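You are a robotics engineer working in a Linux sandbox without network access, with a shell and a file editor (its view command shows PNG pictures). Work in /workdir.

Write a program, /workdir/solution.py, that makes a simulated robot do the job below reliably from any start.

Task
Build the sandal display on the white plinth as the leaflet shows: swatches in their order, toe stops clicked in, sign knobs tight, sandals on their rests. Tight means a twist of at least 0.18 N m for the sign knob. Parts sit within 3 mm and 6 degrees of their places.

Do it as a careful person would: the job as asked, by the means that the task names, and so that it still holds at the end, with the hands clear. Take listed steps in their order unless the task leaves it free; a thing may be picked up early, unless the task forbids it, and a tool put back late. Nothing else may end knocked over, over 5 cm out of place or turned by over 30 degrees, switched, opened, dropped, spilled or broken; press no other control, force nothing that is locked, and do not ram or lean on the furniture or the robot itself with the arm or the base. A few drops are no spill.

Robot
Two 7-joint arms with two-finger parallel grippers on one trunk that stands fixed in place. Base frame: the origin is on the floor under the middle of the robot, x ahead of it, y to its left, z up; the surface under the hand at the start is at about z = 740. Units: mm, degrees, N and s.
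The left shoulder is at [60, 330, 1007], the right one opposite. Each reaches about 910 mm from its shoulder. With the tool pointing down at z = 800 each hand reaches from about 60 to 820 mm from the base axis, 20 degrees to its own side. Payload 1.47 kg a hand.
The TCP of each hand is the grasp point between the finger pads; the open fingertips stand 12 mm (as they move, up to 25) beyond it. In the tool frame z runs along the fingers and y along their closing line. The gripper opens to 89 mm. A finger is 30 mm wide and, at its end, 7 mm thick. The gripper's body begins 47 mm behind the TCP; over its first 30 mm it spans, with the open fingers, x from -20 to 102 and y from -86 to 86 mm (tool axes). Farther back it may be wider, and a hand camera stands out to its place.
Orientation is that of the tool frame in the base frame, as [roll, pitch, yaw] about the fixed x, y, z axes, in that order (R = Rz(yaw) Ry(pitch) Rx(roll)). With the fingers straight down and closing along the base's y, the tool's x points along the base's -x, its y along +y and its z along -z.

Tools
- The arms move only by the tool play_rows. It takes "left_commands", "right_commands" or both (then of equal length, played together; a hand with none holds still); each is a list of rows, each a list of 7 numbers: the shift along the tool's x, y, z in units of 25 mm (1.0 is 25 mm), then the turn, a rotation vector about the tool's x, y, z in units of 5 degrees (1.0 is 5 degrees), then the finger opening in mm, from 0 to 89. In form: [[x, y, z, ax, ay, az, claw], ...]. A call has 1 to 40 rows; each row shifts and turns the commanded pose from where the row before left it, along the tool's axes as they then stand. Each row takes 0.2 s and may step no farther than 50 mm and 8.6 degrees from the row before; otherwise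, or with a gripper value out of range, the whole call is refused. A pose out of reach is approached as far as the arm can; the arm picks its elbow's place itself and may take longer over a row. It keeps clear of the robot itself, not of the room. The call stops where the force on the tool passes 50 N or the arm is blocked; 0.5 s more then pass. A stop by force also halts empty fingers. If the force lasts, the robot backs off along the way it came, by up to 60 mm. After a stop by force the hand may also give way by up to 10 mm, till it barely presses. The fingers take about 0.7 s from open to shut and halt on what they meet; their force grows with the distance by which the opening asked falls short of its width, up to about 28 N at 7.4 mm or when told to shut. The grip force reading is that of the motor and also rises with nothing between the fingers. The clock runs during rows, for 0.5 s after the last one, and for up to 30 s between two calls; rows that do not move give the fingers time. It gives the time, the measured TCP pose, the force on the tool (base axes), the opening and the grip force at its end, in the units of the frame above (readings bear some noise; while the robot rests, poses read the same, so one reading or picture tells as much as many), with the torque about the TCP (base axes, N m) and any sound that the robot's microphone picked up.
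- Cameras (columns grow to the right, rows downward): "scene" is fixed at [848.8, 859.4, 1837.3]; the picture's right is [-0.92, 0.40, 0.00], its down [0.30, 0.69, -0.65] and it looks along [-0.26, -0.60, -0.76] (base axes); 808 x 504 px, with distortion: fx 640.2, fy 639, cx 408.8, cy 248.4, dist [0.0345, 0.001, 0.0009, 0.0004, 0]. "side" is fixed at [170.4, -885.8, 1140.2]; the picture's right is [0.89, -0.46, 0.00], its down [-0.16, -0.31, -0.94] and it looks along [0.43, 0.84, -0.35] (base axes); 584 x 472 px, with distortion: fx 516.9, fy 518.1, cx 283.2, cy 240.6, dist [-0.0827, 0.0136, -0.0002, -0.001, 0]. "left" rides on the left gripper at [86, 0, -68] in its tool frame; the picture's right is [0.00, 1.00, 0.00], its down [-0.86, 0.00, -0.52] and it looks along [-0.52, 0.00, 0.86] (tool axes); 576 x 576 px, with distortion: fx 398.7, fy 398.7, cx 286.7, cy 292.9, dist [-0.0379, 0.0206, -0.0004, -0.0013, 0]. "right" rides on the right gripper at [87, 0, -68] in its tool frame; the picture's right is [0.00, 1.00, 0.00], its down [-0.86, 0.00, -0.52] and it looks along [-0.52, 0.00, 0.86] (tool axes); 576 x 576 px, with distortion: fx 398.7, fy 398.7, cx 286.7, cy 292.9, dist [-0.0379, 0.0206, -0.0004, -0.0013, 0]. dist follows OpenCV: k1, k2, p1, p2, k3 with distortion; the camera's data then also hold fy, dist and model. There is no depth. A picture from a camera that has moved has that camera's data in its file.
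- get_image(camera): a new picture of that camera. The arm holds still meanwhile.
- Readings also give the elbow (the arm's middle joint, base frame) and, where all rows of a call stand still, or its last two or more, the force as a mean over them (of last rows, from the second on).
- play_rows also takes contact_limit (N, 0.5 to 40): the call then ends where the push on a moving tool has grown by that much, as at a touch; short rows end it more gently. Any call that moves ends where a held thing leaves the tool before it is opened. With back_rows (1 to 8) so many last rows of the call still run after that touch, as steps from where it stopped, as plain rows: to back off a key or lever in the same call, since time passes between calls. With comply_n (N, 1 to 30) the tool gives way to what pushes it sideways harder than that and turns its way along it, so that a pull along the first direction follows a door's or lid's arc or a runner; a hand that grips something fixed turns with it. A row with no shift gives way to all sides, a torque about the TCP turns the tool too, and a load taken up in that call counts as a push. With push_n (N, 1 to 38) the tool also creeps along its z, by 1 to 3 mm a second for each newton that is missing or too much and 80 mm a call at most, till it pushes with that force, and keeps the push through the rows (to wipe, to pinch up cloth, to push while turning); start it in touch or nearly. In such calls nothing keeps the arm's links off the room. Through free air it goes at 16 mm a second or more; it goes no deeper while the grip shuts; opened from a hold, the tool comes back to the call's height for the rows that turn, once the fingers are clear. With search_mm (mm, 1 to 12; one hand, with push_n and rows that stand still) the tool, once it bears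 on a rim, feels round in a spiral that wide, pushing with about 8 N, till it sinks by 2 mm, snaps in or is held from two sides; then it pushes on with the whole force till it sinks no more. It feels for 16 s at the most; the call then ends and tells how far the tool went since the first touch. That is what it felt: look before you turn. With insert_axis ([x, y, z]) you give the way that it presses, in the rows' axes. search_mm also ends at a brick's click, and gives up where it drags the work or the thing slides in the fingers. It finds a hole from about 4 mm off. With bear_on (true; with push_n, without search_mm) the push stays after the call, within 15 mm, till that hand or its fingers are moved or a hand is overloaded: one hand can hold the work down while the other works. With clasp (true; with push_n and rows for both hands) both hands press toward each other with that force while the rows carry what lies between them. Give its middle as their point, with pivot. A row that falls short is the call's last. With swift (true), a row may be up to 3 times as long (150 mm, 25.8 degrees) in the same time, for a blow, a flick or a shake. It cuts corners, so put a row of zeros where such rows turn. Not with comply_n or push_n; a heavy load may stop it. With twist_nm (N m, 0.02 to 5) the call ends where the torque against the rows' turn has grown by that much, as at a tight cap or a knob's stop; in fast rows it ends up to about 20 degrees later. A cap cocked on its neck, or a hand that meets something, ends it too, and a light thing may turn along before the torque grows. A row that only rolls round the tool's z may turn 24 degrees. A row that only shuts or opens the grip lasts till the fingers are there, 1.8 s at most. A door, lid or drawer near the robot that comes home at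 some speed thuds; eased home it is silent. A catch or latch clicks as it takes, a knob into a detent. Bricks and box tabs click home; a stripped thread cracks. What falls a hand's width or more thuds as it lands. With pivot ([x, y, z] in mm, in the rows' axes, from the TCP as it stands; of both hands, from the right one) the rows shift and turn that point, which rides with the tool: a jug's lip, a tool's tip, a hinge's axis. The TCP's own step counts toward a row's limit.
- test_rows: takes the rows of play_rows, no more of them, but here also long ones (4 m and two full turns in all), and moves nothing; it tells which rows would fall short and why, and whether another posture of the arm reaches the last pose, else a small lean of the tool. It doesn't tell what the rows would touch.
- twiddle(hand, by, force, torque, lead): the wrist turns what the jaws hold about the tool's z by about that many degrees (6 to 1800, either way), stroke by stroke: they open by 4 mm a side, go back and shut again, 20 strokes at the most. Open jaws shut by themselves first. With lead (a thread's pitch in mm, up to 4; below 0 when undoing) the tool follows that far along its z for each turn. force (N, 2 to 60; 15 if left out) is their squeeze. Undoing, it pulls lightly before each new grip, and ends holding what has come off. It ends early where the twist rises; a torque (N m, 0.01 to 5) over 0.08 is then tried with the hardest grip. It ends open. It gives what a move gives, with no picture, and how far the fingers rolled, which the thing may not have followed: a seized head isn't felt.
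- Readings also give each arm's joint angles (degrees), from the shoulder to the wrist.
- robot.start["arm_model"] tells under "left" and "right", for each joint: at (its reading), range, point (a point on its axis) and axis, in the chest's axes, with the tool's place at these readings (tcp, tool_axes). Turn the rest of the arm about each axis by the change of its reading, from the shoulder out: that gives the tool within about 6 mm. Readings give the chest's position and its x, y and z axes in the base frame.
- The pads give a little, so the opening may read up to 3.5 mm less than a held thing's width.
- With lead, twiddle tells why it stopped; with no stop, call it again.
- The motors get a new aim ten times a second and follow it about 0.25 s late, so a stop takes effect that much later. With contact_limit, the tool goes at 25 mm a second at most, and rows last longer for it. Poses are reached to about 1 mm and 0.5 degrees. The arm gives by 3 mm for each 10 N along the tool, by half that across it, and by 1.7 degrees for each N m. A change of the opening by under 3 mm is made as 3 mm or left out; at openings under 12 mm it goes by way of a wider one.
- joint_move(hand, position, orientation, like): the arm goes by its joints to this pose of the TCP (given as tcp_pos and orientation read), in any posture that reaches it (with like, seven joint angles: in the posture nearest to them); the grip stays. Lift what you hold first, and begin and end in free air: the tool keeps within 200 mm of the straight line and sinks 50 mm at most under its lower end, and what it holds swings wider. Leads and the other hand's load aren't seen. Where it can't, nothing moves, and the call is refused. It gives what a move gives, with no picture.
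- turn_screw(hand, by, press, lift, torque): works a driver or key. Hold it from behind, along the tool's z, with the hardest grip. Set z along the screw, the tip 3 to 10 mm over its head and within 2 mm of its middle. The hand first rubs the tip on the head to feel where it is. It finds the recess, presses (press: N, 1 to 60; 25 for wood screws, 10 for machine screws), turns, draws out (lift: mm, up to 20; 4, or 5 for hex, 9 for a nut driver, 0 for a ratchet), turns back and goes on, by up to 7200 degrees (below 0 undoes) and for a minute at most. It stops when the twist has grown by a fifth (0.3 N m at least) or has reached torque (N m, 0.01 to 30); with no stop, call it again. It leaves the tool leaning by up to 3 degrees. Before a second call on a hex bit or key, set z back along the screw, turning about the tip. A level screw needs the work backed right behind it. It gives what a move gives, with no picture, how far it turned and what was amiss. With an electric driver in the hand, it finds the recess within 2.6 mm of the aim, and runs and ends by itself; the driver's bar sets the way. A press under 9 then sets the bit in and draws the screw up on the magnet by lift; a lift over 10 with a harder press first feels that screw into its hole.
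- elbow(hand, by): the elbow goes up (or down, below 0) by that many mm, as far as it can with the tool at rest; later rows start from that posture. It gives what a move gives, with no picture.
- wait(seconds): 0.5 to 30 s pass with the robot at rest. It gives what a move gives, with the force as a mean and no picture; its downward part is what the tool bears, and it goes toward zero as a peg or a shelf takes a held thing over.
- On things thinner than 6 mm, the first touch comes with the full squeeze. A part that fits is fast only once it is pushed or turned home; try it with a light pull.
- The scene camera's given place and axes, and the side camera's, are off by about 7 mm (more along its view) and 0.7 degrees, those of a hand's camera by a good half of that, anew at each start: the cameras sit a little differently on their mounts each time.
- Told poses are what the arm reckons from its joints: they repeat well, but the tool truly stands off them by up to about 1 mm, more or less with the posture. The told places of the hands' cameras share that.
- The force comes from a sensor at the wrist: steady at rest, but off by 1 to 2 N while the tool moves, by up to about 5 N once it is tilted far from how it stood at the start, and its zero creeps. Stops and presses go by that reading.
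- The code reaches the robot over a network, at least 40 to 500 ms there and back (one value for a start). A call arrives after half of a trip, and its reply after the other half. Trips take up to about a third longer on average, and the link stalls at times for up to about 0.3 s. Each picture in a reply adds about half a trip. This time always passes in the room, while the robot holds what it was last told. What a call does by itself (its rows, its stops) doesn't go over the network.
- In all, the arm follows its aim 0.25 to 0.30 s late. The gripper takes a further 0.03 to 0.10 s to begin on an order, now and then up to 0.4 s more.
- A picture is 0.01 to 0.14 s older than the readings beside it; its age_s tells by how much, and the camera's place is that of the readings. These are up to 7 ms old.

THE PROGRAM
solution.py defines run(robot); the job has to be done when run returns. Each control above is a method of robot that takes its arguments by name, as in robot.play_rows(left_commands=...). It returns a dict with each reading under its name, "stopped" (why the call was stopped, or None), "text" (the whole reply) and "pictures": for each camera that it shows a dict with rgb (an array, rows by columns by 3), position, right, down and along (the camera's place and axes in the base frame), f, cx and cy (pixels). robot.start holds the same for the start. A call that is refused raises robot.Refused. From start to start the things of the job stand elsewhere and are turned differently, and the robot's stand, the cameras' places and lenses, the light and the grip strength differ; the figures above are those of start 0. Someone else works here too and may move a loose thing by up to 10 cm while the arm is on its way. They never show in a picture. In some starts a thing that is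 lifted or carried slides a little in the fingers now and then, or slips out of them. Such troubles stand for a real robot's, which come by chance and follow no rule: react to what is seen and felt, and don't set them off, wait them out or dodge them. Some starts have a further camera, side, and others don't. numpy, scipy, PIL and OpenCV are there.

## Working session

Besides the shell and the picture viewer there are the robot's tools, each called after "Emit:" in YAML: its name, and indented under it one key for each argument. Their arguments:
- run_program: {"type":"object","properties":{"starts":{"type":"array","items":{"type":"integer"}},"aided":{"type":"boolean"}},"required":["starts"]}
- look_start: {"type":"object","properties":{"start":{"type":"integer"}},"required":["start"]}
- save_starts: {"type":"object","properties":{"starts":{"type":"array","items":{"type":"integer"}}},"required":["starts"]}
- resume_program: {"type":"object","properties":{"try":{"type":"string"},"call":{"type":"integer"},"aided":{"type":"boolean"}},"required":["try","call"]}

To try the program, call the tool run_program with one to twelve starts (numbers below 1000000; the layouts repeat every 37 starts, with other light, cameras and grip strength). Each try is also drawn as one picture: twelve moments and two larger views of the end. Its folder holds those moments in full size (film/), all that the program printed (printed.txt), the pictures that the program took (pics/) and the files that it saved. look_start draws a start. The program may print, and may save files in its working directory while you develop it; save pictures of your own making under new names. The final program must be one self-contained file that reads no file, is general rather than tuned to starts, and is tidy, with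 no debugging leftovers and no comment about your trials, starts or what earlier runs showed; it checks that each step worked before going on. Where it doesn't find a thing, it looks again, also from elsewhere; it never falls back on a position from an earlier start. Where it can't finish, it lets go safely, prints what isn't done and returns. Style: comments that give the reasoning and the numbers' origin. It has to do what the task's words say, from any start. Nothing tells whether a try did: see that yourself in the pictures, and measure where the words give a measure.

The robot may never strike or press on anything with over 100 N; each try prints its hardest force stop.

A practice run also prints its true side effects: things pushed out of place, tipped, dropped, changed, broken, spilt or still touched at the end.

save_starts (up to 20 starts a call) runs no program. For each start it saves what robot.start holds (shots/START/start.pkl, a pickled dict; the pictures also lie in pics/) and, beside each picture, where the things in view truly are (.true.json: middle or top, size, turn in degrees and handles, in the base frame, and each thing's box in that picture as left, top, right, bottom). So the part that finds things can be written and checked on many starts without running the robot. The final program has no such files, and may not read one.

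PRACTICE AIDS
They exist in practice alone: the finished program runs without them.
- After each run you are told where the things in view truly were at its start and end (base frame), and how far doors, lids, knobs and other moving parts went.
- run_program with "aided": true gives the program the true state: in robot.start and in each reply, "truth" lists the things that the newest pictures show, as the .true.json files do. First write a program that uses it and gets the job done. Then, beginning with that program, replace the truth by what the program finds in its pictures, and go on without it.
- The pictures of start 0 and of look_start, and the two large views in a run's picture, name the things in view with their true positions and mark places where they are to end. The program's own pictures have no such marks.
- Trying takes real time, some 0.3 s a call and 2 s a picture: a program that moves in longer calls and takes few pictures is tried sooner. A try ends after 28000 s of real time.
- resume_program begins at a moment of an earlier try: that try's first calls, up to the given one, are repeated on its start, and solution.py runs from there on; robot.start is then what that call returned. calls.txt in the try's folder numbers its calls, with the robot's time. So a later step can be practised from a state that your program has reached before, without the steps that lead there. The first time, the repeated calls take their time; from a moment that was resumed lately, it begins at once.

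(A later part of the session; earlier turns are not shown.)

```bash
cd /workdir; cat src/i_porter.py
```

```text
# ----------------------------------------------------------------------------------------------
# Carrying: choosing a grip that suits both ends of the way, picking up, and setting in.
# ----------------------------------------------------------------------------------------------

APPROACH = 45.0        # back along the fingers; from there the hand camera has the part in mid-picture
HOVER = 14.0           # between a carried part and the mouth of its seat
TOUCH = 3.5            # N; the force reading wavers by up to 2 N while the tool moves


class Place:
    """Where a part is to go: equally good poses, in the base frame or on another part.

    It goes in along its z by depth. Where it is wobbly, rubbing round on the rim would shift the seat or
    swivel the part in the fingers. A fine fit is only tried from upright. Once in, the part is shifted by nudge, in its own
    axes; settles is how it sinks when it is let go."""

    def __init__(self, poses, depth=0.0, base=None, wobbly=False, fine=False, nudge=None, settles=np.eye(4)):
        self.poses, self.depth, self.base = poses, depth, base
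        self.wobbly, self.fine, self.nudge, self.settles = wobbly, fine, nudge, settles

    def goals(self):
        return self.base.pose @ self.poses if self.base else self.poses

    def go_along(self, motion):
        if not self.base:
            self.poses = motion @ self.poses

    def has(self, part):
        off, turn = part.miss(self.goals()[0] @ self.settles)
        log('miss', part.name, round(off, 1), round(turn, 1), truth_error(part))  #DEV
        return off < 2.8 and turn < 5.5            # the task allows 3 mm and 6 degrees


def stand_off(arm, tools, hand, obstacles):
    """For each tool pose, the shift to where it is approached from, and whether that is free.

    That is back along the fingers, or straight up where the arm cannot reach so far back."""
    back = -APPROACH * tools[:, :3, 2]
    back[np.isinf(Posture(arm.shoulder, shifted(tools, back)).strain())] = APPROACH * Z
    gaps, strain = arm.room(shifted(tools, back), hand, obstacles)
    return back, (gaps > 2.5) & np.isfinite(strain)


class Prices:
    """For each pose of a part and each of its grips: the tool's pose, heading and stand-off, how far
    the fingers can open there, and a cost in seconds. slacks are openings beyond the part, with costs."""

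    def __init__(self, arm, part, tools, slacks, obstacles):
        self.tools = tools
        widths, size = np.array([grip.width for grip in part.grips]), self.tools.shape[:2]
        posture = Posture(arm.shoulder, self.tools.reshape(-1, 4, 4))
        self.heading = arm.bearing(self.tools[..., :3, 3]) + posture.roll.reshape(size)
        self.cost, self.opening, self.back = np.full(size, np.inf), np.zeros(size), np.zeros(size + (3,))
        strain = posture.strain().reshape(size)
        for width, (slack, extra) in itertools.product(set(widths), slacks):
            todo = np.isfinite(strain) & (self.tools[..., 2, 2] < 0.1) & (widths == width) & np.isinf(self.cost)
            gaps = np.zeros(size)
            gaps[todo] = arm.room(self.tools[todo], hand_boxes(width, width + slack), obstacles)[0]
            todo &= gaps > 1.8
            self.back[todo], free = stand_off(arm, self.tools[todo], hand_boxes(width + slack), obstacles)
            self.cost[todo] = np.where(free, (extra + 8 * strain + 2 * ramp(gaps, 6, 1.8))[todo], np.inf)
            self.opening[todo] = width + slack

    def like(self, i, k):
        """Which entries have the tool turned within 25 degrees of that entry's."""
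        return np.einsum('...ij,ij', self.tools[..., :3, :3], self.tools[i, k, :3, :3]) > 1 + 2 * np.cos(np.radians(25))


class Errand:
    """One planned pick and place."""

    def __init__(self, arm, part, grip, opening, way, back, place, choice):
        self.arm, self.part, self.grip, self.opening, self.way, self.back = arm, part, grip, opening, way, back
        self.place, self.choice = place, choice


def way_in(goal, depth):
    """The direction out of a seat; on a flat top that is simply up."""
    return goal[:3, 2] if depth else Z


class Porter(Bench):
    def plan(self, part, place, limit=np.inf):
        """The cheapest errand that brings a part to a place, or None."""
        obstacles, starts, goals = self.surroundings([part]), part.pose @ part.alike(), place.goals()
        picks = starts[:, None] @ np.array([grip.closing_in for grip in part.grips])
        puts = goals[:, None] @ np.array([grip.tool for grip in part.grips])
        taking = [Prices(arm, part, picks, ((16, 0), (8, 4)), obstacles) for arm in self.arms]
        giving = [Prices(arm, part, puts, ((10, 0),), obstacles) for arm in self.arms]
        above = np.array([way_in(goal, place.depth) for goal in goals]) * (place.depth + HOVER)
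        for arm, prices in zip(self.arms, giving):
            prices.cost += 4 * Posture(arm.shoulder, shifted(puts, above[:, None]).reshape(-1, 4, 4)).strain().reshape(puts.shape[:2])
        # The hand turns by 40 degrees a second, and a change of arms takes a few seconds.
        total = np.array([(a.cost + np.abs(a.heading - arm.stance().heading) / 80 + 4 * self.parked(arm))[:, None]
                          + b.cost + np.abs(a.heading[:, None] - b.heading) / 40
                          for arm, a, b in zip(self.arms, taking, giving)]) + [grip.cost for grip in part.grips]
        for attempt in range(16):
            side, i, j, k = np.unravel_index(total.argmin(), total.shape)
            if not total[side, i, j, k] < limit:
                return None
            arm, grip, opening = self.use(self.arms[side]), part.grips[k], taking[side].opening[i, k]
            if attempt == 8:
                self.unwind(arm)
            pick, put, back = taking[side].tools[i, k], giving[side].tools[j, k], taking[side].back[i, k]
            tries = 200 if attempt > 2 else 0
            way = self.way_to(arm, shifted(pick, back), opening, tries)
            log('plan', part.name, arm.name, round(total[side, i, j, k], 1), 'grip', grip.width, grip.tool[:3, 3], round(angle(grip.tool[:3, 2], -Z)), 'open', opening, 'headings', round(taking[side].heading[i, k]), round(giving[side].heading[j, k]), 'way', bool(way))  #DEV
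            if not way:
                total[side] += 6 * taking[side].like(i, k)[:, None]
                total[side, i, :, k] = np.inf
            elif self.can_carry(arm, part, grip, way, pick, put, above[j], tries):
                part.pose = starts[i]
                return Errand(arm, part, grip, opening, way, back, place, j)
            else:
                total[side] += 6 * giving[side].like(j, k)
                total[side, i, j, k] = np.inf
        return None

    def can_carry(self, arm, part, grip, way, pick, put, above, tries):
        obstacles = self.obstacles(arm, [part])
        hand = np.vstack([hand_boxes(grip.width), moved(part.shape.boxes, inverse(grip.tool))])
        lift = self.lift_needed(arm, pick, hand, obstacles)
        passed = np.array([shifted(pick, (way[-1].p - pick[:3, 3]) / 2), shifted(put, above / 2), backed(put, APPROACH / 2)])
        if lift is None or arm.room(passed, hand_boxes(grip.width + 8), obstacles)[0].min() < 1.5:
            log('  no lift or passage', lift)  #DEV
            return False
        down = Stance.near(pick, way[-1].heading)
        for hover in arm.stances(shifted(put, above)):
            ends = down.at(down.p + Z * lift), hover, hand, hand, obstacles
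            onward = arm.route(*ends) or arm.detour(*ends, tries)
            if onward and arm.reaches(way + [down] + onward + [hover.at(put[:3, 3])]):
                return True
        log('  no onward', bool(onward))  #DEV
        return False

    @staticmethod
    def lift_needed(arm, tool, hand, obstacles):
        """How far the hand must rise till its load is out of any hole and clear of its neighbours."""
        heights = np.arange(15, 140, 5.0)
        clear = arm.room(shifted(tool, heights[:, None] * Z), hand, obstacles)[0] >= 7
        return heights[clear.argmax()] if clear.any() else None

    def resting_place(self, part, lie, goal):
        """Poses at up to three free, flat spots on the way to the goal, where a part can be taken anew."""
        body = (corners(part.shape.boxes).reshape(-1, 3) - part.shape.middle) @ lie.T
        reach = np.linalg.norm(body[:, :2], axis=1).max()
        x, y = np.mgrid[-150:320:15, -450:451:15].reshape(2, -1)
        floor = floor_height(x, y)
        flat = np.all([floor_height(x + u, y + v) == floor for u, v, _ in oblong(reach + 8, reach + 8, 0)], axis=0)
        spots = self.kit @ pose(np.c_[x, y, floor][flat])
        hollows = moved(np.vstack([box((-140, 75), (108, 136), (0, 6)), box((-145, -119), (-140, -88), (0, 6))]), self.kit)
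        room = clearance(moved(box((-reach, reach), (-reach, reach), (30, 110)), spots), self.surroundings([part]))
        room = np.minimum(room, clearance(moved(box((-reach, reach), (-reach, reach), (4, 30)), spots),
                                          np.vstack([self.surroundings([part])[3:], hollows])))
        points, ends = spots[:, :3, 3], (part.middle(), goal[:3, 3])
        far = np.max([np.linalg.norm(points - self.arms[int(end[1] < 0)].shoulder, axis=1) for end in ends], axis=0)
        cost = np.maximum(far, 560) + 0.2 * sum(np.linalg.norm(points - end, axis=1) for end in ends) - 8 * room
        cost[(room < 10) | (np.linalg.norm(points - ends[0], axis=1) < 40)] = np.inf
        poses, turns = [], spin(np.arange(0, 360, 15)[:, None] * Z)
        while len(poses) < 3 and np.isfinite(cost).any():
            point = points[cost.argmin()]
            poses.append(pose(point - Z * body[:, 2].min(), turns @ lie) @ pose(-part.shape.middle))
            cost[np.linalg.norm(points - point, axis=1) < 70] = np.inf
        if not poses:
            raise Trouble(f'there is no room to set the {part.name} down')
        return Place(np.concatenate(poses))

    def next_errand(self, part, place, regripped):
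        """Straight to the place if that is easy; else the part is stood up or laid down on the way."""
        goal, errand = place.goals()[0], None
        if not (place.fine and part.tilt() > 10):
            errand = self.plan(part, place, np.inf if regripped or not part.stands else 28)
        if not errand and part.stands:
            errand = self.plan(part, self.resting_place(part, np.eye(3), goal)) or self.plan(part, place)
            errand = errand or self.plan(part, self.resting_place(part, spin(Y * 90), goal))
        if not errand:
            raise Trouble(f'no grip brings the {part.name} to its place')
        return errand

    def close_in(self, errand):
        """Go to a part, see that it is still there, and shut the fingers on it."""
        arm, part, grip = errand.arm, errand.part, errand.grip
        arm.follow(errand.way, errand.opening)
        planned, part.sure = part.pose, False
        if not self.confirm(part, self.snap(arm)):
            raise Trouble(f'the {part.name} is not where it was')
        off, turn = part.miss(planned)
        if off > 6 or turn > 8:
            raise Trouble(f'the {part.name} has moved')
        tool = part.pose @ grip.closing_in
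        arm.settle(shifted(tool, errand.back), 1.0)
        if arm.straight_to(tool, mm=6, contact_limit=6)['stopped']:
            self.withdraw(arm)
            raise Trouble(f'the fingers met something at the {part.name}')
        arm.settle(tool, 0.8)
        arm.grip(0)
        log('gripped', part.name, arm.width(), grip.width, truth_error(part))  #DEV
        # The pads centre the part and turn it square; along them it stays where it was.
        arm.part, arm.span = part, grip.width
        arm.held = pose((inverse(arm.tool()) @ tool)[:3, 3] * (1, 0, 1)) @ inverse(grip.tool)
        if not arm.holds():
            self.let_go(arm, errand.opening)
            raise Trouble(f'the fingers did not get the {part.name}')

    def pick(self, errand):
        arm, part = errand.arm, errand.part
        self.close_in(errand)
        taken_from, part.pose = arm.tool() @ arm.held, None
        lift = self.lift_needed(arm, arm.tool(), arm.hand(), self.obstacles(arm)) or 60.0
        arm.source = Place(taken_from[None], max(lift - 12, 0) if angle(taken_from[:3, 2], Z) < 8 else 0)
        arm.target = arm.source
        if arm.shift(Z * lift, mm=12)['stopped'] or not arm.holds():
            raise Trouble(f'the {part.name} did not come along')

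    def check_hold(self, arm, view):
        """See whether the held part has slid down or swivelled between the pads, and if so, refit it.

        The hand camera sees it from one side only, so a part that seems in place is left as it is."""
        part, before = arm.part, view.tool @ arm.held
        (_, firm_share, _), (free, share, length) = (
            fit(part.shape, before, [view], (), doubt, reaches, view.tool[:3, :3]) for doubt, reaches in (
                ((0.3, 0.2, 0.3, 0.2, 0.3, 0.2), (6, 4, 3, 2, 2)), ((2, 0.2, 4, 0.2, 4, 0.2), (24, 16, 10, 5, 3, 2, 2))))
        shift = apply(before, part.shape.middle)[2] - apply(free, part.shape.middle)[2]
        swivel = np.linalg.norm(spin_of(free[:3, :3] @ before[:3, :3].T))
        slid = share > max(0.5, firm_share + 0.15) and length > 60 and (shift > 2 or swivel > 5)
        log('in hand', part.name, 'SLID' * int(slid), round(firm_share, 2), round(shift, 1), round(share, 2), round(length), view.tool[:3, :3].T @ (apply(free, part.shape.middle) - apply(before, part.shape.middle)), round(view.tool[:3, 1] @ spin_of(free[:3, :3] @ before[:3, :3].T), 1), truth_error(part, before), truth_error(part, free))  #DEV
        show(part, free, view, self, 'hand %.2f' % share)  #DEV
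        DEV['views'][-1]['held'] = (part.name, arm.held) if 'DEV' in globals() else 0  #DEV
        if slid:
            arm.held = inverse(view.tool) @ free

    def put(self, arm, place, choice):
        """Carry the held part to a place, set it in and let go."""
        part, arm.target = arm.part, place

        def aim():
            goal = place.goals()[choice]
            return goal @ inverse(arm.held), way_in(goal, place.depth)

        tool, axis = aim()
        self.go(arm, shifted(tool, axis * (place.depth + HOVER)))
        for _ in range(3):
            view = self.snap(arm)
            if not arm.holds():
                raise Trouble(f'the {part.name} has slipped out')
            self.check_hold(arm, view)
            if place.base:
                view.others = np.vstack([view.others, moved(part.shape.boxes, view.tool @ arm.held)])
                self.confirm(place.base, view, place.base.play)
            tool, axis = aim()
            if self.lower(arm, tool, axis, place):
                goal = place.goals()[choice]
                if place.nudge is not None:
                    arm.shift(goal[:3, :3] @ place.nudge)
                self.let_go(arm, arm.span + 10)
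                part.pose = goal @ place.settles
                part.sure = self.confirm(part, self.snap(arm))
                return
            arm.straight_to(shifted(tool, axis * (place.depth + HOVER)), mm=12)
        raise Trouble(f'the {part.name} does not go into its place')

    def lower(self, arm, tool, axis, place):
        """Bring the tool down along the axis to a pose, feeling for the mouth of the seat."""
        def short():
            return (arm.tool() - tool)[:3, 3] @ axis

        def descend(to, mm, limit=TOUCH):
            arm.shift(axis * (to - short()), mm, contact_limit=limit)
            if not arm.holds():
                raise Trouble(f'the {arm.part.name} has slipped out')

        depth, mouth = place.depth, shifted(tool, axis * (place.depth + 4))
        arm.straight_to(mouth, mm=8, contact_limit=6)
        arm.settle(mouth)
        descend(depth - 6, 1.5)
        log('  touch', round(short(), 1), 'of', depth, arm.read('contact_force'))  #DEV
        if depth and place.wobbly:
            # Taps in rings, 1.3 mm apart: about the play of the pins in their holes.
            sideways = spin(swing(Z, axis))
            for offset in np.vstack([ring(1.3 * k, 0, count=5 * k) for k in (1, 2, 3)]):
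                if short() < depth - 3:
                    break
                arm.shift(axis * (depth + 2.5 - short()))
                arm.settle(shifted(tool, axis * (depth + 2.5) + sideways @ offset))
                descend(depth - 6, 1.5)
                log('  peck', offset, round(short(), 1))  #DEV
        elif depth and short() > depth - 3:
            arm.press(-axis, 9, search_mm=4)
            log('  search', round(short(), 1), (arm.tool() - tool)[:3, 3])  #DEV
        # A part may have slid in the fingers unseen, so it counts as in once it is well down;
        # the look after letting go decides.
        enough = min(0.55 * depth, 7) if depth else 9
        if depth > 6 and 1.5 < short() < depth - 3:
            descend(-3, 4 if depth > 12 else 1.5, 5)
            if short() > enough:
                arm.press(-axis, 11, search_mm=1.5)
        log('  seated', round(short(), 1), (arm.tool() - tool)[:3, 3], arm.read('contact_force'))  #DEV
        return short() < enough

    def let_go(self, arm, opening):
        arm.part.pose, arm.part = arm.tool() @ arm.held, None
        arm.grip(max(opening, 14))             # under 12 mm the fingers go by way of a wider opening
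        self.withdraw(arm)

    @staticmethod
    def withdraw(arm):
        tool = arm.tool()
        arm.straight_to(shifted(tool, stand_off(arm, tool[None], arm.hand(), ())[0][0]), mm=20)

    def recover(self):
        """After trouble: put back what is still held, and note where anything else was lost."""
        for arm in self.arms:
            seats = [place.goals()[0] for place in (arm.source, arm.target) if arm.part and place.depth]
            if arm.part and arm.holds():
                try:
                    arm.shift(Z * (self.lift_needed(arm, arm.tool(), arm.hand(), self.obstacles(arm)) or 30), mm=12)
                    self.put(arm, arm.source, 0)
                except Trouble:
                    log('could not put back')  #DEV
            if arm.part:
                part, at = arm.part, apply(arm.tool() @ arm.held, arm.part.shape.middle)
                if arm.holds():
                    arm.shift(Z * -250, mm=5, contact_limit=TOUCH)
                self.let_go(arm, arm.span + 16)
                part.lose(at, seats)

    def bring(self, part, place):
        """Find a part, carry it to its place and see it there; after any trouble, look and try again."""
        regripped, failures = False, 0
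        for _ in range(12):
            try:
                if not part.sure:
                    self.locate(part)
                if place.has(part):
                    return
                errand = self.next_errand(part, place, regripped)
                self.pick(errand)
                self.put(errand.arm, errand.place, errand.choice)
                regripped = part.tilt() < 10
            except Trouble as trouble:
                log('TROUBLE', trouble)  #DEV
                self.recover()
                failures += 1
                if failures == 5:
                    raise
                if failures % 2 == 0:
                    place.go_along(self.check_plinth())
        raise Trouble(f'the {part.name} does not stay in its place')
```

```bash
cd /workdir; cat src/j_builder.py src/z_run.py; cat mk.sh dev/full.py
```

```text
# ----------------------------------------------------------------------------------------------
# Building: the leaflet's steps, with the two-handed press of a toe stop and the turning of a knob.
# ----------------------------------------------------------------------------------------------

SIDES = {1: 'left', -1: 'right'}
POST_HEIGHT = {1: 55.0, -1: 85.0}      # the leaflet has the short post on the left
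SLOT_DEPTH = 11.0
SIGN_Z, ROD_TOP = 134.5, 205.0         # on the poles' shoulders
KNOB_Z, THREAD = 190.5, 6.0            # a knob's foot when tight, and how far it is screwed down (pitch 1 mm)
SAG = pose((-0.6, 0, 1.3), spin(Y * -5))       # a rest hangs toe down by the play of its tenon
SANDAL_X = 3.5
STOP_PROUD = 2.8                       # a toe stop's shoulder over the rest before it clicks
TIGHT = 0.24                           # N m: the 0.18 asked for, and the torque reading's scatter twice over


class Builder(Porter):
    def __init__(self, robot):
        super().__init__(robot)
        self.swatches = {colour: swatch(colour) for colour in PRINTED}
        self.holder, self.ticket, self.sign = holder(), ticket(), sign()
        self.posts = {1: post('short post', POST_HEIGHT[1]), -1: post('long post', POST_HEIGHT[-1])}
        self.rests, self.stops, self.poles, self.knobs = (
            {side: make(f'{word} {name}') for side, word in SIDES.items()}
            for make, name in ((rest, 'shoe rest'), (stop, 'toe stop'), (pole, 'sign pole'), (knob, 'sign knob')))
        self.sandals = {side: sandal(f'{word} sandal', side) for side, word in SIDES.items()}
        groups = (self.swatches, self.posts, self.rests, self.stops, self.poles, self.knobs, self.sandals)
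        self.parts = [self.holder, self.ticket, self.sign] + [part for group in groups for part in group.values()]
        self.order = []

    def steps(self):
        """The leaflet's steps in their order, as words and what does them."""
        steps = [('finding the plinth and the parts, and reading the leaflet', self.take_stock)]
        steps += [(f'swatch {k + 1} of 5', functools.partial(self.set_swatch, k)) for k in range(len(WELLS))]
        steps += [('ticket holder', self.set_holder), ('ticket', self.set_ticket)]
        for words, work in (('post', self.set_post), ('shoe rest', self.set_rest), ('toe stop', self.set_stop),
                            ('sign pole', self.set_pole), ('sign', None), ('sign knob', self.set_knob),
                            ('sandal', self.set_sandal)):
            steps += [(f'{word} {words}', functools.partial(work, side)) for side, word in SIDES.items()] if work else [
                (words, self.set_sign)]
        return steps

    def take_stock(self):
        views = self.find_kit()
        # These come standing in their racks; each is looked at before it is gripped.
        racked = [(self.ticket, pose((-144.5, 406, -13), spin(Y * 4)))]
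        for side in SIDES:
            racked += [(self.posts[side], pose((20, side * RACK_Y, -14))), (self.poles[side], pose((75, side * RACK_Y, -14))),
                       (self.stops[side], pose((-35, side * RACK_Y, 6))),
                       (self.rests[side], pose((-9.9, side * PEG_Y, -3), spin(Y * -3.5)))]
        for part, T in racked:
            part.pose, part.sure = self.kit @ T, True
        for group in ([*self.sandals.values(), self.sign],
                      [part for part in self.swatches.values() if part.colour != 'black'],
                      [self.holder, self.swatches['black'], *self.knobs.values()]):
            self.spot(group, views)
        leftward = [0 if part.pose is None else part.pose[1, 3] - self.kit[1, 3] for part in self.knobs.values()]
        if leftward[0] < leftward[1]:
            self.knobs[1].pose, self.knobs[-1].pose = self.knobs[-1].pose, self.knobs[1].pose
        self.unseen = self.unseen[:0]
        self.order = self.read_leaflet()

    def on_plinth(self, part, x, y, z, depth, **options):
        return Place(self.kit @ pose((x, y, z)) @ part.alike(), depth, **options)

    def set_swatch(self, k):
        part = self.swatches[self.order[k]]
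        self.bring(part, self.on_plinth(part, *WELLS[k], -SEAT_DEPTH, SEAT_DEPTH))

    def set_holder(self):
        self.bring(self.holder, self.on_plinth(self.holder, *RECESS, -SEAT_DEPTH, SEAT_DEPTH, fine=True))

    def set_ticket(self):
        """It keeps its print toward the robot, as it has in its stand.

        The slot's play would let it lean by 7 degrees. Put against one rim with a slight lean that
        way, it has its foot on the same side and stays within half of that."""
        leaning = pose((0, 0, 26 - SLOT_DEPTH), spin(Y * 2))
        self.holder.pose = max(self.holder.pose @ self.holder.alike(), key=lambda T: T[:3, 0] @ self.kit[:3, 0])
        self.bring(self.ticket, Place(leaning[None], SLOT_DEPTH, self.holder, settles=pose(R=spin(Y * -2)), nudge=0.8 * X))

    def set_post(self, side):
        self.bring(self.posts[side], self.on_plinth(self.posts[side], 0, side * POST_Y, 0, 22.5))

    def rest_place(self, side):
        return self.on_plinth(self.rests[side], 0, side * POST_Y, POST_HEIGHT[side], 18, settles=SAG)

    def set_rest(self, side):
        self.rests[side].play = (0.5, 0.5, 0.3, 0.7, 0.7, 5)
        self.bring(self.rests[side], self.rest_place(side))

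    def set_stop(self, side):
        part, base, snaps = self.stops[side], self.rests[side], self.link.snaps
        loose = Place(pose(TOE_HOLE + Z * STOP_PROUD) @ part.alike(), 8.5 - STOP_PROUD, base, wobbly=True)
        for _ in range(3):
            self.bring(part, loose)
            if self.link.snaps == snaps:
                self.click(part, base, self.rest_place(side).goals()[0])
            if self.link.snaps > snaps:
                self.square(base, self.rest_place(side))
                part.pose = base.pose @ pose(TOE_HOLE)
                return
            part.sure = False
        raise Trouble(f'the {part.name} does not click in')

    def fingertip_poses(self, arm, point, normal, leans, obstacles):
        """Poses in which the shut fingers touch a point of a face with their lowest edge, the easiest first."""
        rolls, leans = np.reshape(np.meshgrid(np.arange(-165, 166, 15), leans), (2, -1))
        axes = tool_axes(arm.bearing(point) + rolls, leans)
        tips = oblong(15, 7, fingertip(0)) @ np.swapaxes(axes, 1, 2)
        heights = tips @ normal
        touching = heights < heights.min(1, keepdims=True) + 2
        contact = (tips * touching[..., None]).sum(1) / touching.sum(1, keepdims=True)
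        tools = pose(point - contact + normal * (contact @ normal - heights.min(1))[:, None], axes)
        gaps, strain = np.transpose([arm.room(shifted(tools, Z * up), hand_boxes(0), obstacles) for up in (8, APPROACH)], (1, 0, 2))
        cost = np.where(gaps.min(0) > 4, 10 * strain.max(0) + 0.1 * np.abs(leans) + np.abs(rolls) / 60, np.inf)
        return [(cost[k], tools[k]) for k in np.argsort(cost) if np.isfinite(cost[k])]

    def pressing_poses(self, stop_top, heel, normal, without):
        """Which arm presses and which holds down, and their poses: the easiest pairs that keep clear of each other."""
        pairs, around = [], self.surroundings(without)
        for presser in self.arms:
            helper = self.other(presser)
            for cost, tool in self.fingertip_poses(presser, stop_top, Z, (0,), around)[:10]:
                taken = grown(np.vstack([presser.body(shifted(tool, Z * up), hand_boxes(0)) for up in (0, 30)]), 20)
                for more, other in self.fingertip_poses(helper, heel, normal, (0, 15, 25, 35, -15, -25), np.vstack([around, taken]))[:2]:
                    pairs.append((cost + more, presser, tool, helper, other))
        return [pair[1:] for pair in sorted(pairs, key=lambda pair: pair[0])]

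    def click(self, part, base, level):
        """Press a toe stop home. The toe hangs free, so the other hand holds the heel down meanwhile."""
        level = pose(level[:3, 3], spin(Z * yaw_of(base.pose)))
        top, heel = apply(level, [TOE_HOLE + Z * (24 + STOP_PROUD), (90, 0, rest_top(90))])
        normal = level[:3, :3] @ spin(Y * -REST_SLOPE) @ Z
        for presser, tool, helper, other in self.pressing_poses(top, heel, normal, [part, base])[:8]:
            try:
                self.use(presser)
                self.go(presser, shifted(tool, Z * 30), 0.0)
                self.go(helper, shifted(other, Z * 30), 0.0)
                break
            except Trouble as trouble:
                log('  click poses', trouble)  #DEV
        else:
            raise Trouble(f'the hands find no room to press the {part.name} in')
        hands, homes = (presser, helper), [shifted(tool, Z * 1.5), other]
        helper.straight_to(other, mm=2.5)
        helper.settle(other)
        presser.straight_to(homes[0], mm=6, contact_limit=TOUCH)
        presser.settle(pose((*tool[:2, 3], presser.tool()[2, 3]), tool[:3, :3]))
        zeros, aimed, snaps = [arm.read('contact_force')[2] for arm in hands], np.zeros((2, 3)), self.link.snaps

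        def both(shifts, count):
            rows = {f'{arm.name}_commands': arm.shift_rows(by, np.linalg.norm(by) / count * 1.001)[:count] + arm.still(2)
                    for arm, by in zip(hands, shifts)}
            return self.link.call('play_rows', **rows)['stopped']

        # Each arm gives by about 0.6 mm for each newton, and sideways too. The steps make up for
        # that, so that the rest stays level. The robot would break off at 50 N.
        for _ in range(24):
            forces = [arm.read('contact_force')[2] - zero for arm, zero in zip(hands, zeros)]
            if self.link.snaps > snaps or forces[0] > 39:
                log('  press', np.round(forces, 1), [(arm.tool() - home)[:3, 3] for arm, home in zip(hands, homes)], self.link.snaps - snaps, presser.width())  #DEV
                break
            shifts = 0.7 * np.array([(home - arm.tool())[:3, 3] for arm, home in zip(hands, homes)])
            shifts[0, 2] = -2.5
            shifts[1, 2] = np.clip(shifts[1, 2] - 2.0 * (forces[0] > 1.5), -4, 1) * (forces[1] < 42)
            aimed += shifts
            if both(shifts, 2):
                aimed[:] = 0
                break
        both(-aimed + [Z * 4, Z * 0.01], 8)
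        presser.straight_to(shifted(tool, Z * 30))
        helper.shift(Z * 14, mm=2)
        helper.straight_to(shifted(other, Z * 30))
        self.park(helper)

    def square(self, part, place):
        """Turn a rest straight on its post, if need be, by shutting the fingers on it."""
        for _ in range(3):
            points = apply(part.pose, [(-130, 0, 5), (0, 0, 26), (90, 0, 42)])
            arm = self.use(self.nearer(part.middle()))
            if not self.confirm(part, self.look(arm, points, 290, from_new_side([], 0), [part]), part.play):
                raise Trouble(f'the {part.name} is no longer on its post')
            askew = wrap(yaw_of(part.pose) - yaw_of(self.kit))
            log('askew', askew, truth_error(part))  #DEV
            if abs(askew) < 1.2:
                return
            seen, part.pose = part.pose, place.goals()[0] @ place.settles
            errand = self.plan(part, Place(part.pose[None]))
            if not errand:
                part.pose = seen
                break
            tool = part.pose @ errand.grip.tool
            errand.arm.follow(errand.way, errand.opening)
            errand.arm.straight_to(tool, mm=6, contact_limit=6)
            errand.arm.settle(tool)
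            errand.arm.grip(0)
            errand.arm.grip(errand.opening)
            self.withdraw(errand.arm)
        if not place.has(part):
            raise Trouble(f'the {part.name} stays askew')

    def set_pole(self, side):
        self.bring(self.poles[side], self.on_plinth(self.poles[side], POLE_X, side * POLE_Y, 0, 27, wobbly=True))

    def set_sign(self):
        self.sign.play = (1.5, 1.5, 0.2, 0.2, 1, 0.7)
        self.bring(self.sign, self.on_plinth(self.sign, POLE_X, 0, SIGN_Z, ROD_TOP - SIGN_Z, wobbly=True))

    def set_knob(self, side):
        part = self.knobs[side]
        end = np.sign(self.sign.pose[:3, 1] @ self.kit[:3, 1]) * side * POLE_Y
        loose = pose((0, end, KNOB_Z + THREAD - SIGN_Z)) @ part.alike()
        self.bring(part, Place(loose, ROD_TOP - KNOB_Z - THREAD, self.sign, wobbly=True, fine=True))
        self.tighten(part)

    def stroke_for(self, part):
        """An arm over a knob, and the stroke that it has: the tool's pose at its start, and its angle.

        Where the knob is too far for an upright hand, the hand leans and circles round it."""
        foot, obstacles = part.pose[:3, 3], self.surroundings([part, self.sign])
        rolls = np.arange(160, -161, -8)
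        for lean, arm in itertools.product((0, 10, 20, 30, 38), sorted(self.arms, key=lambda a: abs(a.shoulder[1] - foot[1]))):
            axes = tool_axes(arm.bearing(foot) + rolls, lean)
            tools = pose(foot + Z * (4.5 + 15 * np.sin(np.radians(lean))) - fingertip(27) * axes[..., 2], axes)
            posture = Posture(arm.shoulder, tools)
            free = arm.room(shifted(tools, Z * -THREAD), hand_boxes(27, 37), obstacles)[0] > 1.8
            free &= (posture.stretch < 632) & (np.abs(posture.roll) < 165)
            runs = [list(run) for good, run in itertools.groupby(range(len(rolls)), free.__getitem__) if good]
            run = max(runs, key=len, default=[])
            while len(run) > 11:
                way = self.way_to(self.use(arm), backed(tools[run[0]], APPROACH), 37.0)
                if way and arm.reaches(way + [Stance.near(tools[k], way[-1].heading + rolls[k] - rolls[run[0]]) for k in run[::3] + run[-1:]]):
                    arm.follow(way, 37.0)
                    log('stroke', arm.name, lean, rolls[run[0]], rolls[run[-1]])  #DEV
                    return arm, tools[run[0]], float(rolls[run[0]] - rolls[run[-1]])
                run = run[2:-2]
        raise Trouble(f'no hand can turn the {part.name}')

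    def tighten(self, part):
        """Screw a knob down, stroke by stroke, and then ease it on till the wrist feels it tight."""
        arm, start, stroke = self.stroke_for(part)
        before = part.pose
        if not self.confirm(part, self.snap(arm), (2, 2, 0.3, 0.2, 0.2, 1)):
            raise Trouble(f'the {part.name} is no longer on its rod')
        centre, start = part.pose[:3, 3], shifted(start, (part.pose - before)[:3, 3] * (1, 1, 0))

        def turn(degrees, per_row, still=1, **options):
            here, count = arm.tool(), max(1, int(np.ceil(abs(degrees) / per_row)))
            poses = np.array([turned(here, spin(Z * degrees * k / count), centre) for k in range(1, count + 1)])
            return arm.play(rows_through(here, poses, arm.opening) + arm.still(still), **options)

        def twist():
            return (arm.read('ft_torque') + np.cross(arm.tool()[:3, 3] - centre, arm.read('contact_force')) / 1000)[2]

        def gone():
            return heading - arm.stance().heading

        arm.straight_to(start, mm=6, contact_limit=6)
        heading, total, felt = arm.stance().heading, 0.0, []

        def tight():
            """Two readings show it, or the pads have been slipping for a while at a lesser twist that will do."""
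            return len(felt) > 1 and (np.mean(felt[-2:]) > TIGHT or np.sum(np.array(felt) > TIGHT - 0.04) > 14)

        while not tight() and total < 360 * (THREAD + 3):
            arm.settle(shifted(start, Z * -min(total / 360, THREAD)), 0.6)
            arm.play(arm.still(3))
            zero = twist()
            arm.grip(0)
            if not -4 < arm.width() - 27 < 2:
                break
            seated = bool(felt) or bool(turn(-stroke, ROW_DEGREES, twist_nm=0.1)['stopped'])
            log('  stroke', round(total), round(gone()), round(twist() - zero, 3), arm.read('contact_force'), (arm.tool() - start)[:3, 3], seated)  #DEV
            while seated and not tight() and gone() < stroke - 4:
                turn(-4, 4, still=3)
                felt.append(twist() - zero)
            log('  ease', round(gone()), np.round(np.array(felt) * 100).astype(int).tolist()) if seated else 0  #DEV
            if np.max(felt, initial=0) < 0.08:
                felt = []                      # something else had stopped the stroke
            total += gone()
            arm.grip(37)
            if not tight():
                turn(gone(), 24, swift=True)
        arm.grip(37)
        self.withdraw(arm)
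        part.pose = shifted(part.pose, Z * -THREAD)
        if not tight():
            raise Trouble(f'the {part.name} does not get tight')

    def set_sandal(self, side):
        """The leaflet's plan has the middle of the sandal over the post."""
        on_slope = pose((SANDAL_X, 0, rest_top(SANDAL_X)), spin(Y * -REST_SLOPE))
        self.bring(self.sandals[side], Place(on_slope[None], base=self.rests[side]))

    def clear_hands(self):
        for work in [self.recover] + [functools.partial(self.park, arm) for arm in self.arms]:
            try:
                work()
            except Trouble as trouble:
                print(f'While taking the hands away: {trouble}.')


def run(robot):
    builder = Builder(robot)
    steps = builder.steps()
    try:
        while steps:
            steps[0][1]()
            steps.pop(0)
    except Trouble as trouble:
        print(f'Stopped: {trouble}. Not done: {", ".join(words for words, _ in steps)}.')
    else:
        print('The sandal display is built.')
    builder.clear_hands()
#!/bin/bash
# mk.sh            final build (no #DEV lines)
# mk.sh dev [last [run-folder step]]   development build
cd /workdir
if [ "$1" = dev ]; then
  cat src/[0a-y]_*.py dev/full.py > solution.py
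  [ -n "$2" ] && [ "$2" != all ] && echo "LAST = $2" >> solution.py
  [ -n "$3" ] && python - "$3" "$4" <<'PY'
import pickle,sys,zlib,base64
D=pickle.load(open('runs/%s/data.pkl'%sys.argv[1],'rb')); k=int(sys.argv[2]); s=D['states'][k]
open('solution.py','a').write('RESUME = %r\n'%base64.b64encode(zlib.compress(pickle.dumps((k,s,D['start'])))).decode())
print('resume at call',s['call'])
PY
else
  cat src/[0a-z]_*.py | grep -v '#DEV$' > solution.py
fi
python -m py_compile solution.py && wc -l solution.py


# ---- development harness ----
import pickle, io, time, base64, traceback, zlib
np.set_printoptions(suppress=True, precision=1, linewidth=250, legacy='1.25')
DEV = dict(calls=0, t=0, views=[], shows=[], truth={}, states={}, builder=None, moves=[])
LOGF = open('log.txt', 'w')
def log(*a):
    print('%4d %4.0f' % (DEV['calls'], DEV['t']), *[round(float(x), 2) if isinstance(x, (float, np.floating)) else x for x in a], file=LOGF, flush=True)
class Counting:
    def __init__(self, robot): self.r, self.start, self.Refused = robot, robot.start, robot.Refused
    def __getattr__(self, name):
        def call(**k):
            DEV['calls'] += 1
            reply = getattr(self.r, name)(**k)
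            DEV['t'] = reply.get('t', DEV['t'])
            if name == 'test_rows' and 'fall short' in reply['text']: log('    test_rows:', reply['text'][:150].replace('\n', ' ').replace('hand would fall short',''))
            return reply
        return call
def trace(name, arguments, reply):
    extra = [x for x in reply['text'].split('\n') if x and not x.startswith(('t:', 'left_', 'right_', 'chest', 'stops so far', 'stopped', 'hardest')) and 'joints allow' not in x]
    stopped = reply.get('stopped')
    if stopped and 'changed by as much' in stopped: stopped = None
    if name != 'get_image' and (stopped or extra): log('    >', name, (stopped or '')[:200], [x[:160] for x in extra])
    if name in ('play_rows', 'elbow', 'joint_move'): DEV['moves'].append((DEV['calls'], name, arguments, {k: v for k, v in reply.items() if k.endswith(('angles', 'elbow', 'tcp_pos', 'orientation', 'stopped'))}))
    if reply.get('truth') is not None and name == 'get_image': DEV['truth'] = reply['truth']
def keep(view, arm, bench):
    DEV['views'].append(dict(call=DEV['calls'], hand=arm.name, told=view.told, told_tool=view.told_tool, opening=view.opening, focal=view.focal, centre=view.centre, dist=view.dist, others=view.others, truth=DEV['truth']))
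def show(part, T, view, bench, text):
    m = Match(part.shape, T, view, (), 2); size = 260
    uv = view.project(apply(T, part.shape.vertices)); uv = np.clip(uv, -50, 626); c = (uv.min(0) + uv.max(0)) / 2; r = min(np.ptp(uv, axis=0).max() / 2 + 35, 320); s = size / (2 * r)
    M = np.array([[s, 0, size / 2 - s * c[0]], [0, s, size / 2 - s * c[1]]])
    im = cv2.warpAffine(((view.rgb / 255.) ** 0.7 * 255).astype(np.uint8), M, (size, size), flags=cv2.INTER_CUBIC)
    for p, st, o in zip(m.pixels, m.strength, m.offset):
        q = M[:, :2] @ p + M[:, 2]; good = st * np.exp(-.5 * (o / 1.2) ** 2) > 0.35
        cv2.circle(im, (int(q[0] * 8), int(q[1] * 8)), 7, (0, 255, 0) if good else (255, 0, 255), -1, cv2.LINE_AA, 3)
    for k, t in enumerate(('%d %s' % (DEV['calls'], part.name), text)): cv2.putText(im, t, (3, 13 + 14 * k), 0, 0.45, (255, 255, 0), 1)
    DEV['shows'].append((DEV['calls'], part.name, text, cv2.imencode('.jpg', im[..., ::-1])[1].tobytes()))
def truth_error(part, T=None):
    T = part.pose if T is None else T
    if T is None or not DEV['truth']: return ''
    key = part.name.split()[-1]; c = corners(part.shape.boxes).reshape(-1, 3); p = apply(T, (c.min(0) + c.max(0)) / 2)
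    near = [t for t in DEV['truth'] if key in t['name']]
    if not near: return ''
    t = min(near, key=lambda t: np.linalg.norm(p - t['centre']))
    return '{err %s tilt %.0f/%.0f yaw %.0f/%.0f}' % (p - t['centre'], angle(T[:3, 2], Z), t['tilt'], yaw_of(T), t['yaw'])
def state_of(b):
    return dict(kit=b.kit, leaflet=b.leaflet, unseen=b.unseen, order=b.order, seats=[dict(a.seat.__dict__) for a in b.arms], openings=[a.opening for a in b.arms],
                parts={p.name: {k: v for k, v in p.__dict__.items() if k in ('pose', 'sure', 'lost_at', 'play', 'seats')} for p in b.parts}, call=DEV['calls'])
RESUME = None
LAST = None
def run(robot):
    t0 = time.process_time(); first = 0; state = None
    if RESUME:
        first, state, start = pickle.loads(zlib.decompress(base64.b64decode(RESUME))); DEV['calls'] = state['call']
        for k, v in start.items(): robot.start.setdefault(k, v)
    DEV['start'] = {k: v for k, v in robot.start.items() if k not in ('pictures', 'truth', 'text')}
    b = DEV['builder'] = Builder(Counting(robot)); steps = b.steps(); result = 'DONE'
    if state:
        b.kit, b.leaflet, b.unseen, b.order = state['kit'], state['leaflet'], state['unseen'], state['order']
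        for a, s, o in zip(b.arms, state['seats'], state['openings']): a.seat.__dict__.update(s); a.opening = o
        for p in b.parts: p.__dict__.update(state['parts'][p.name])
    try:
        for k, (words, work) in list(enumerate(steps))[first:LAST]:
            DEV['states'][k] = pickle.loads(pickle.dumps(state_of(b))); log('=====', k, words)
            work()
        DEV['states'][k + 1] = state_of(b)
        if LAST is None: b.clear_hands()
    except Exception as e:
        result = 'FAILED at %d %s: %r' % (k, words, e); log(traceback.format_exc())
    DEV['final'] = state_of(b); DEV.pop('builder')
    pickle.dump(DEV, open('data.pkl', 'wb'))
    print(result, 'cpu %.0f t %.0f calls %d' % (time.process_time() - t0, DEV['t'], DEV['calls']))
# practice drops: DROPS maps a part's name to the number of carried rows after which the fingers open
DROPS = {}
_play = Arm.play
def dropping_play(arm, rows, **options):
    name = arm.part.name if arm.part else None
    if name in DROPS and not options and np.abs(np.array(rows)[:, :6]).sum() > 0:
        if DROPS[name] < len(rows):
            k = DROPS.pop(name); wide = min(arm.span + 22, 89)
            rows = rows[:k] + [[*r[:6], wide] for r in rows[k:k + 2]] + [[0] * 6 + [wide]] * 2 + [[0] * 7] * 3
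            reply = _play(arm, rows); log('DROPPED', name, apply(inverse(DEV['builder'].kit), apply(arm.tool() @ arm.held, arm.part.shape.middle)))
            return dict(reply, stopped='the held thing left the tool')
        DROPS[name] -= len(rows)
    return _play(arm, rows, **options)
Arm.play = dropping_play
```

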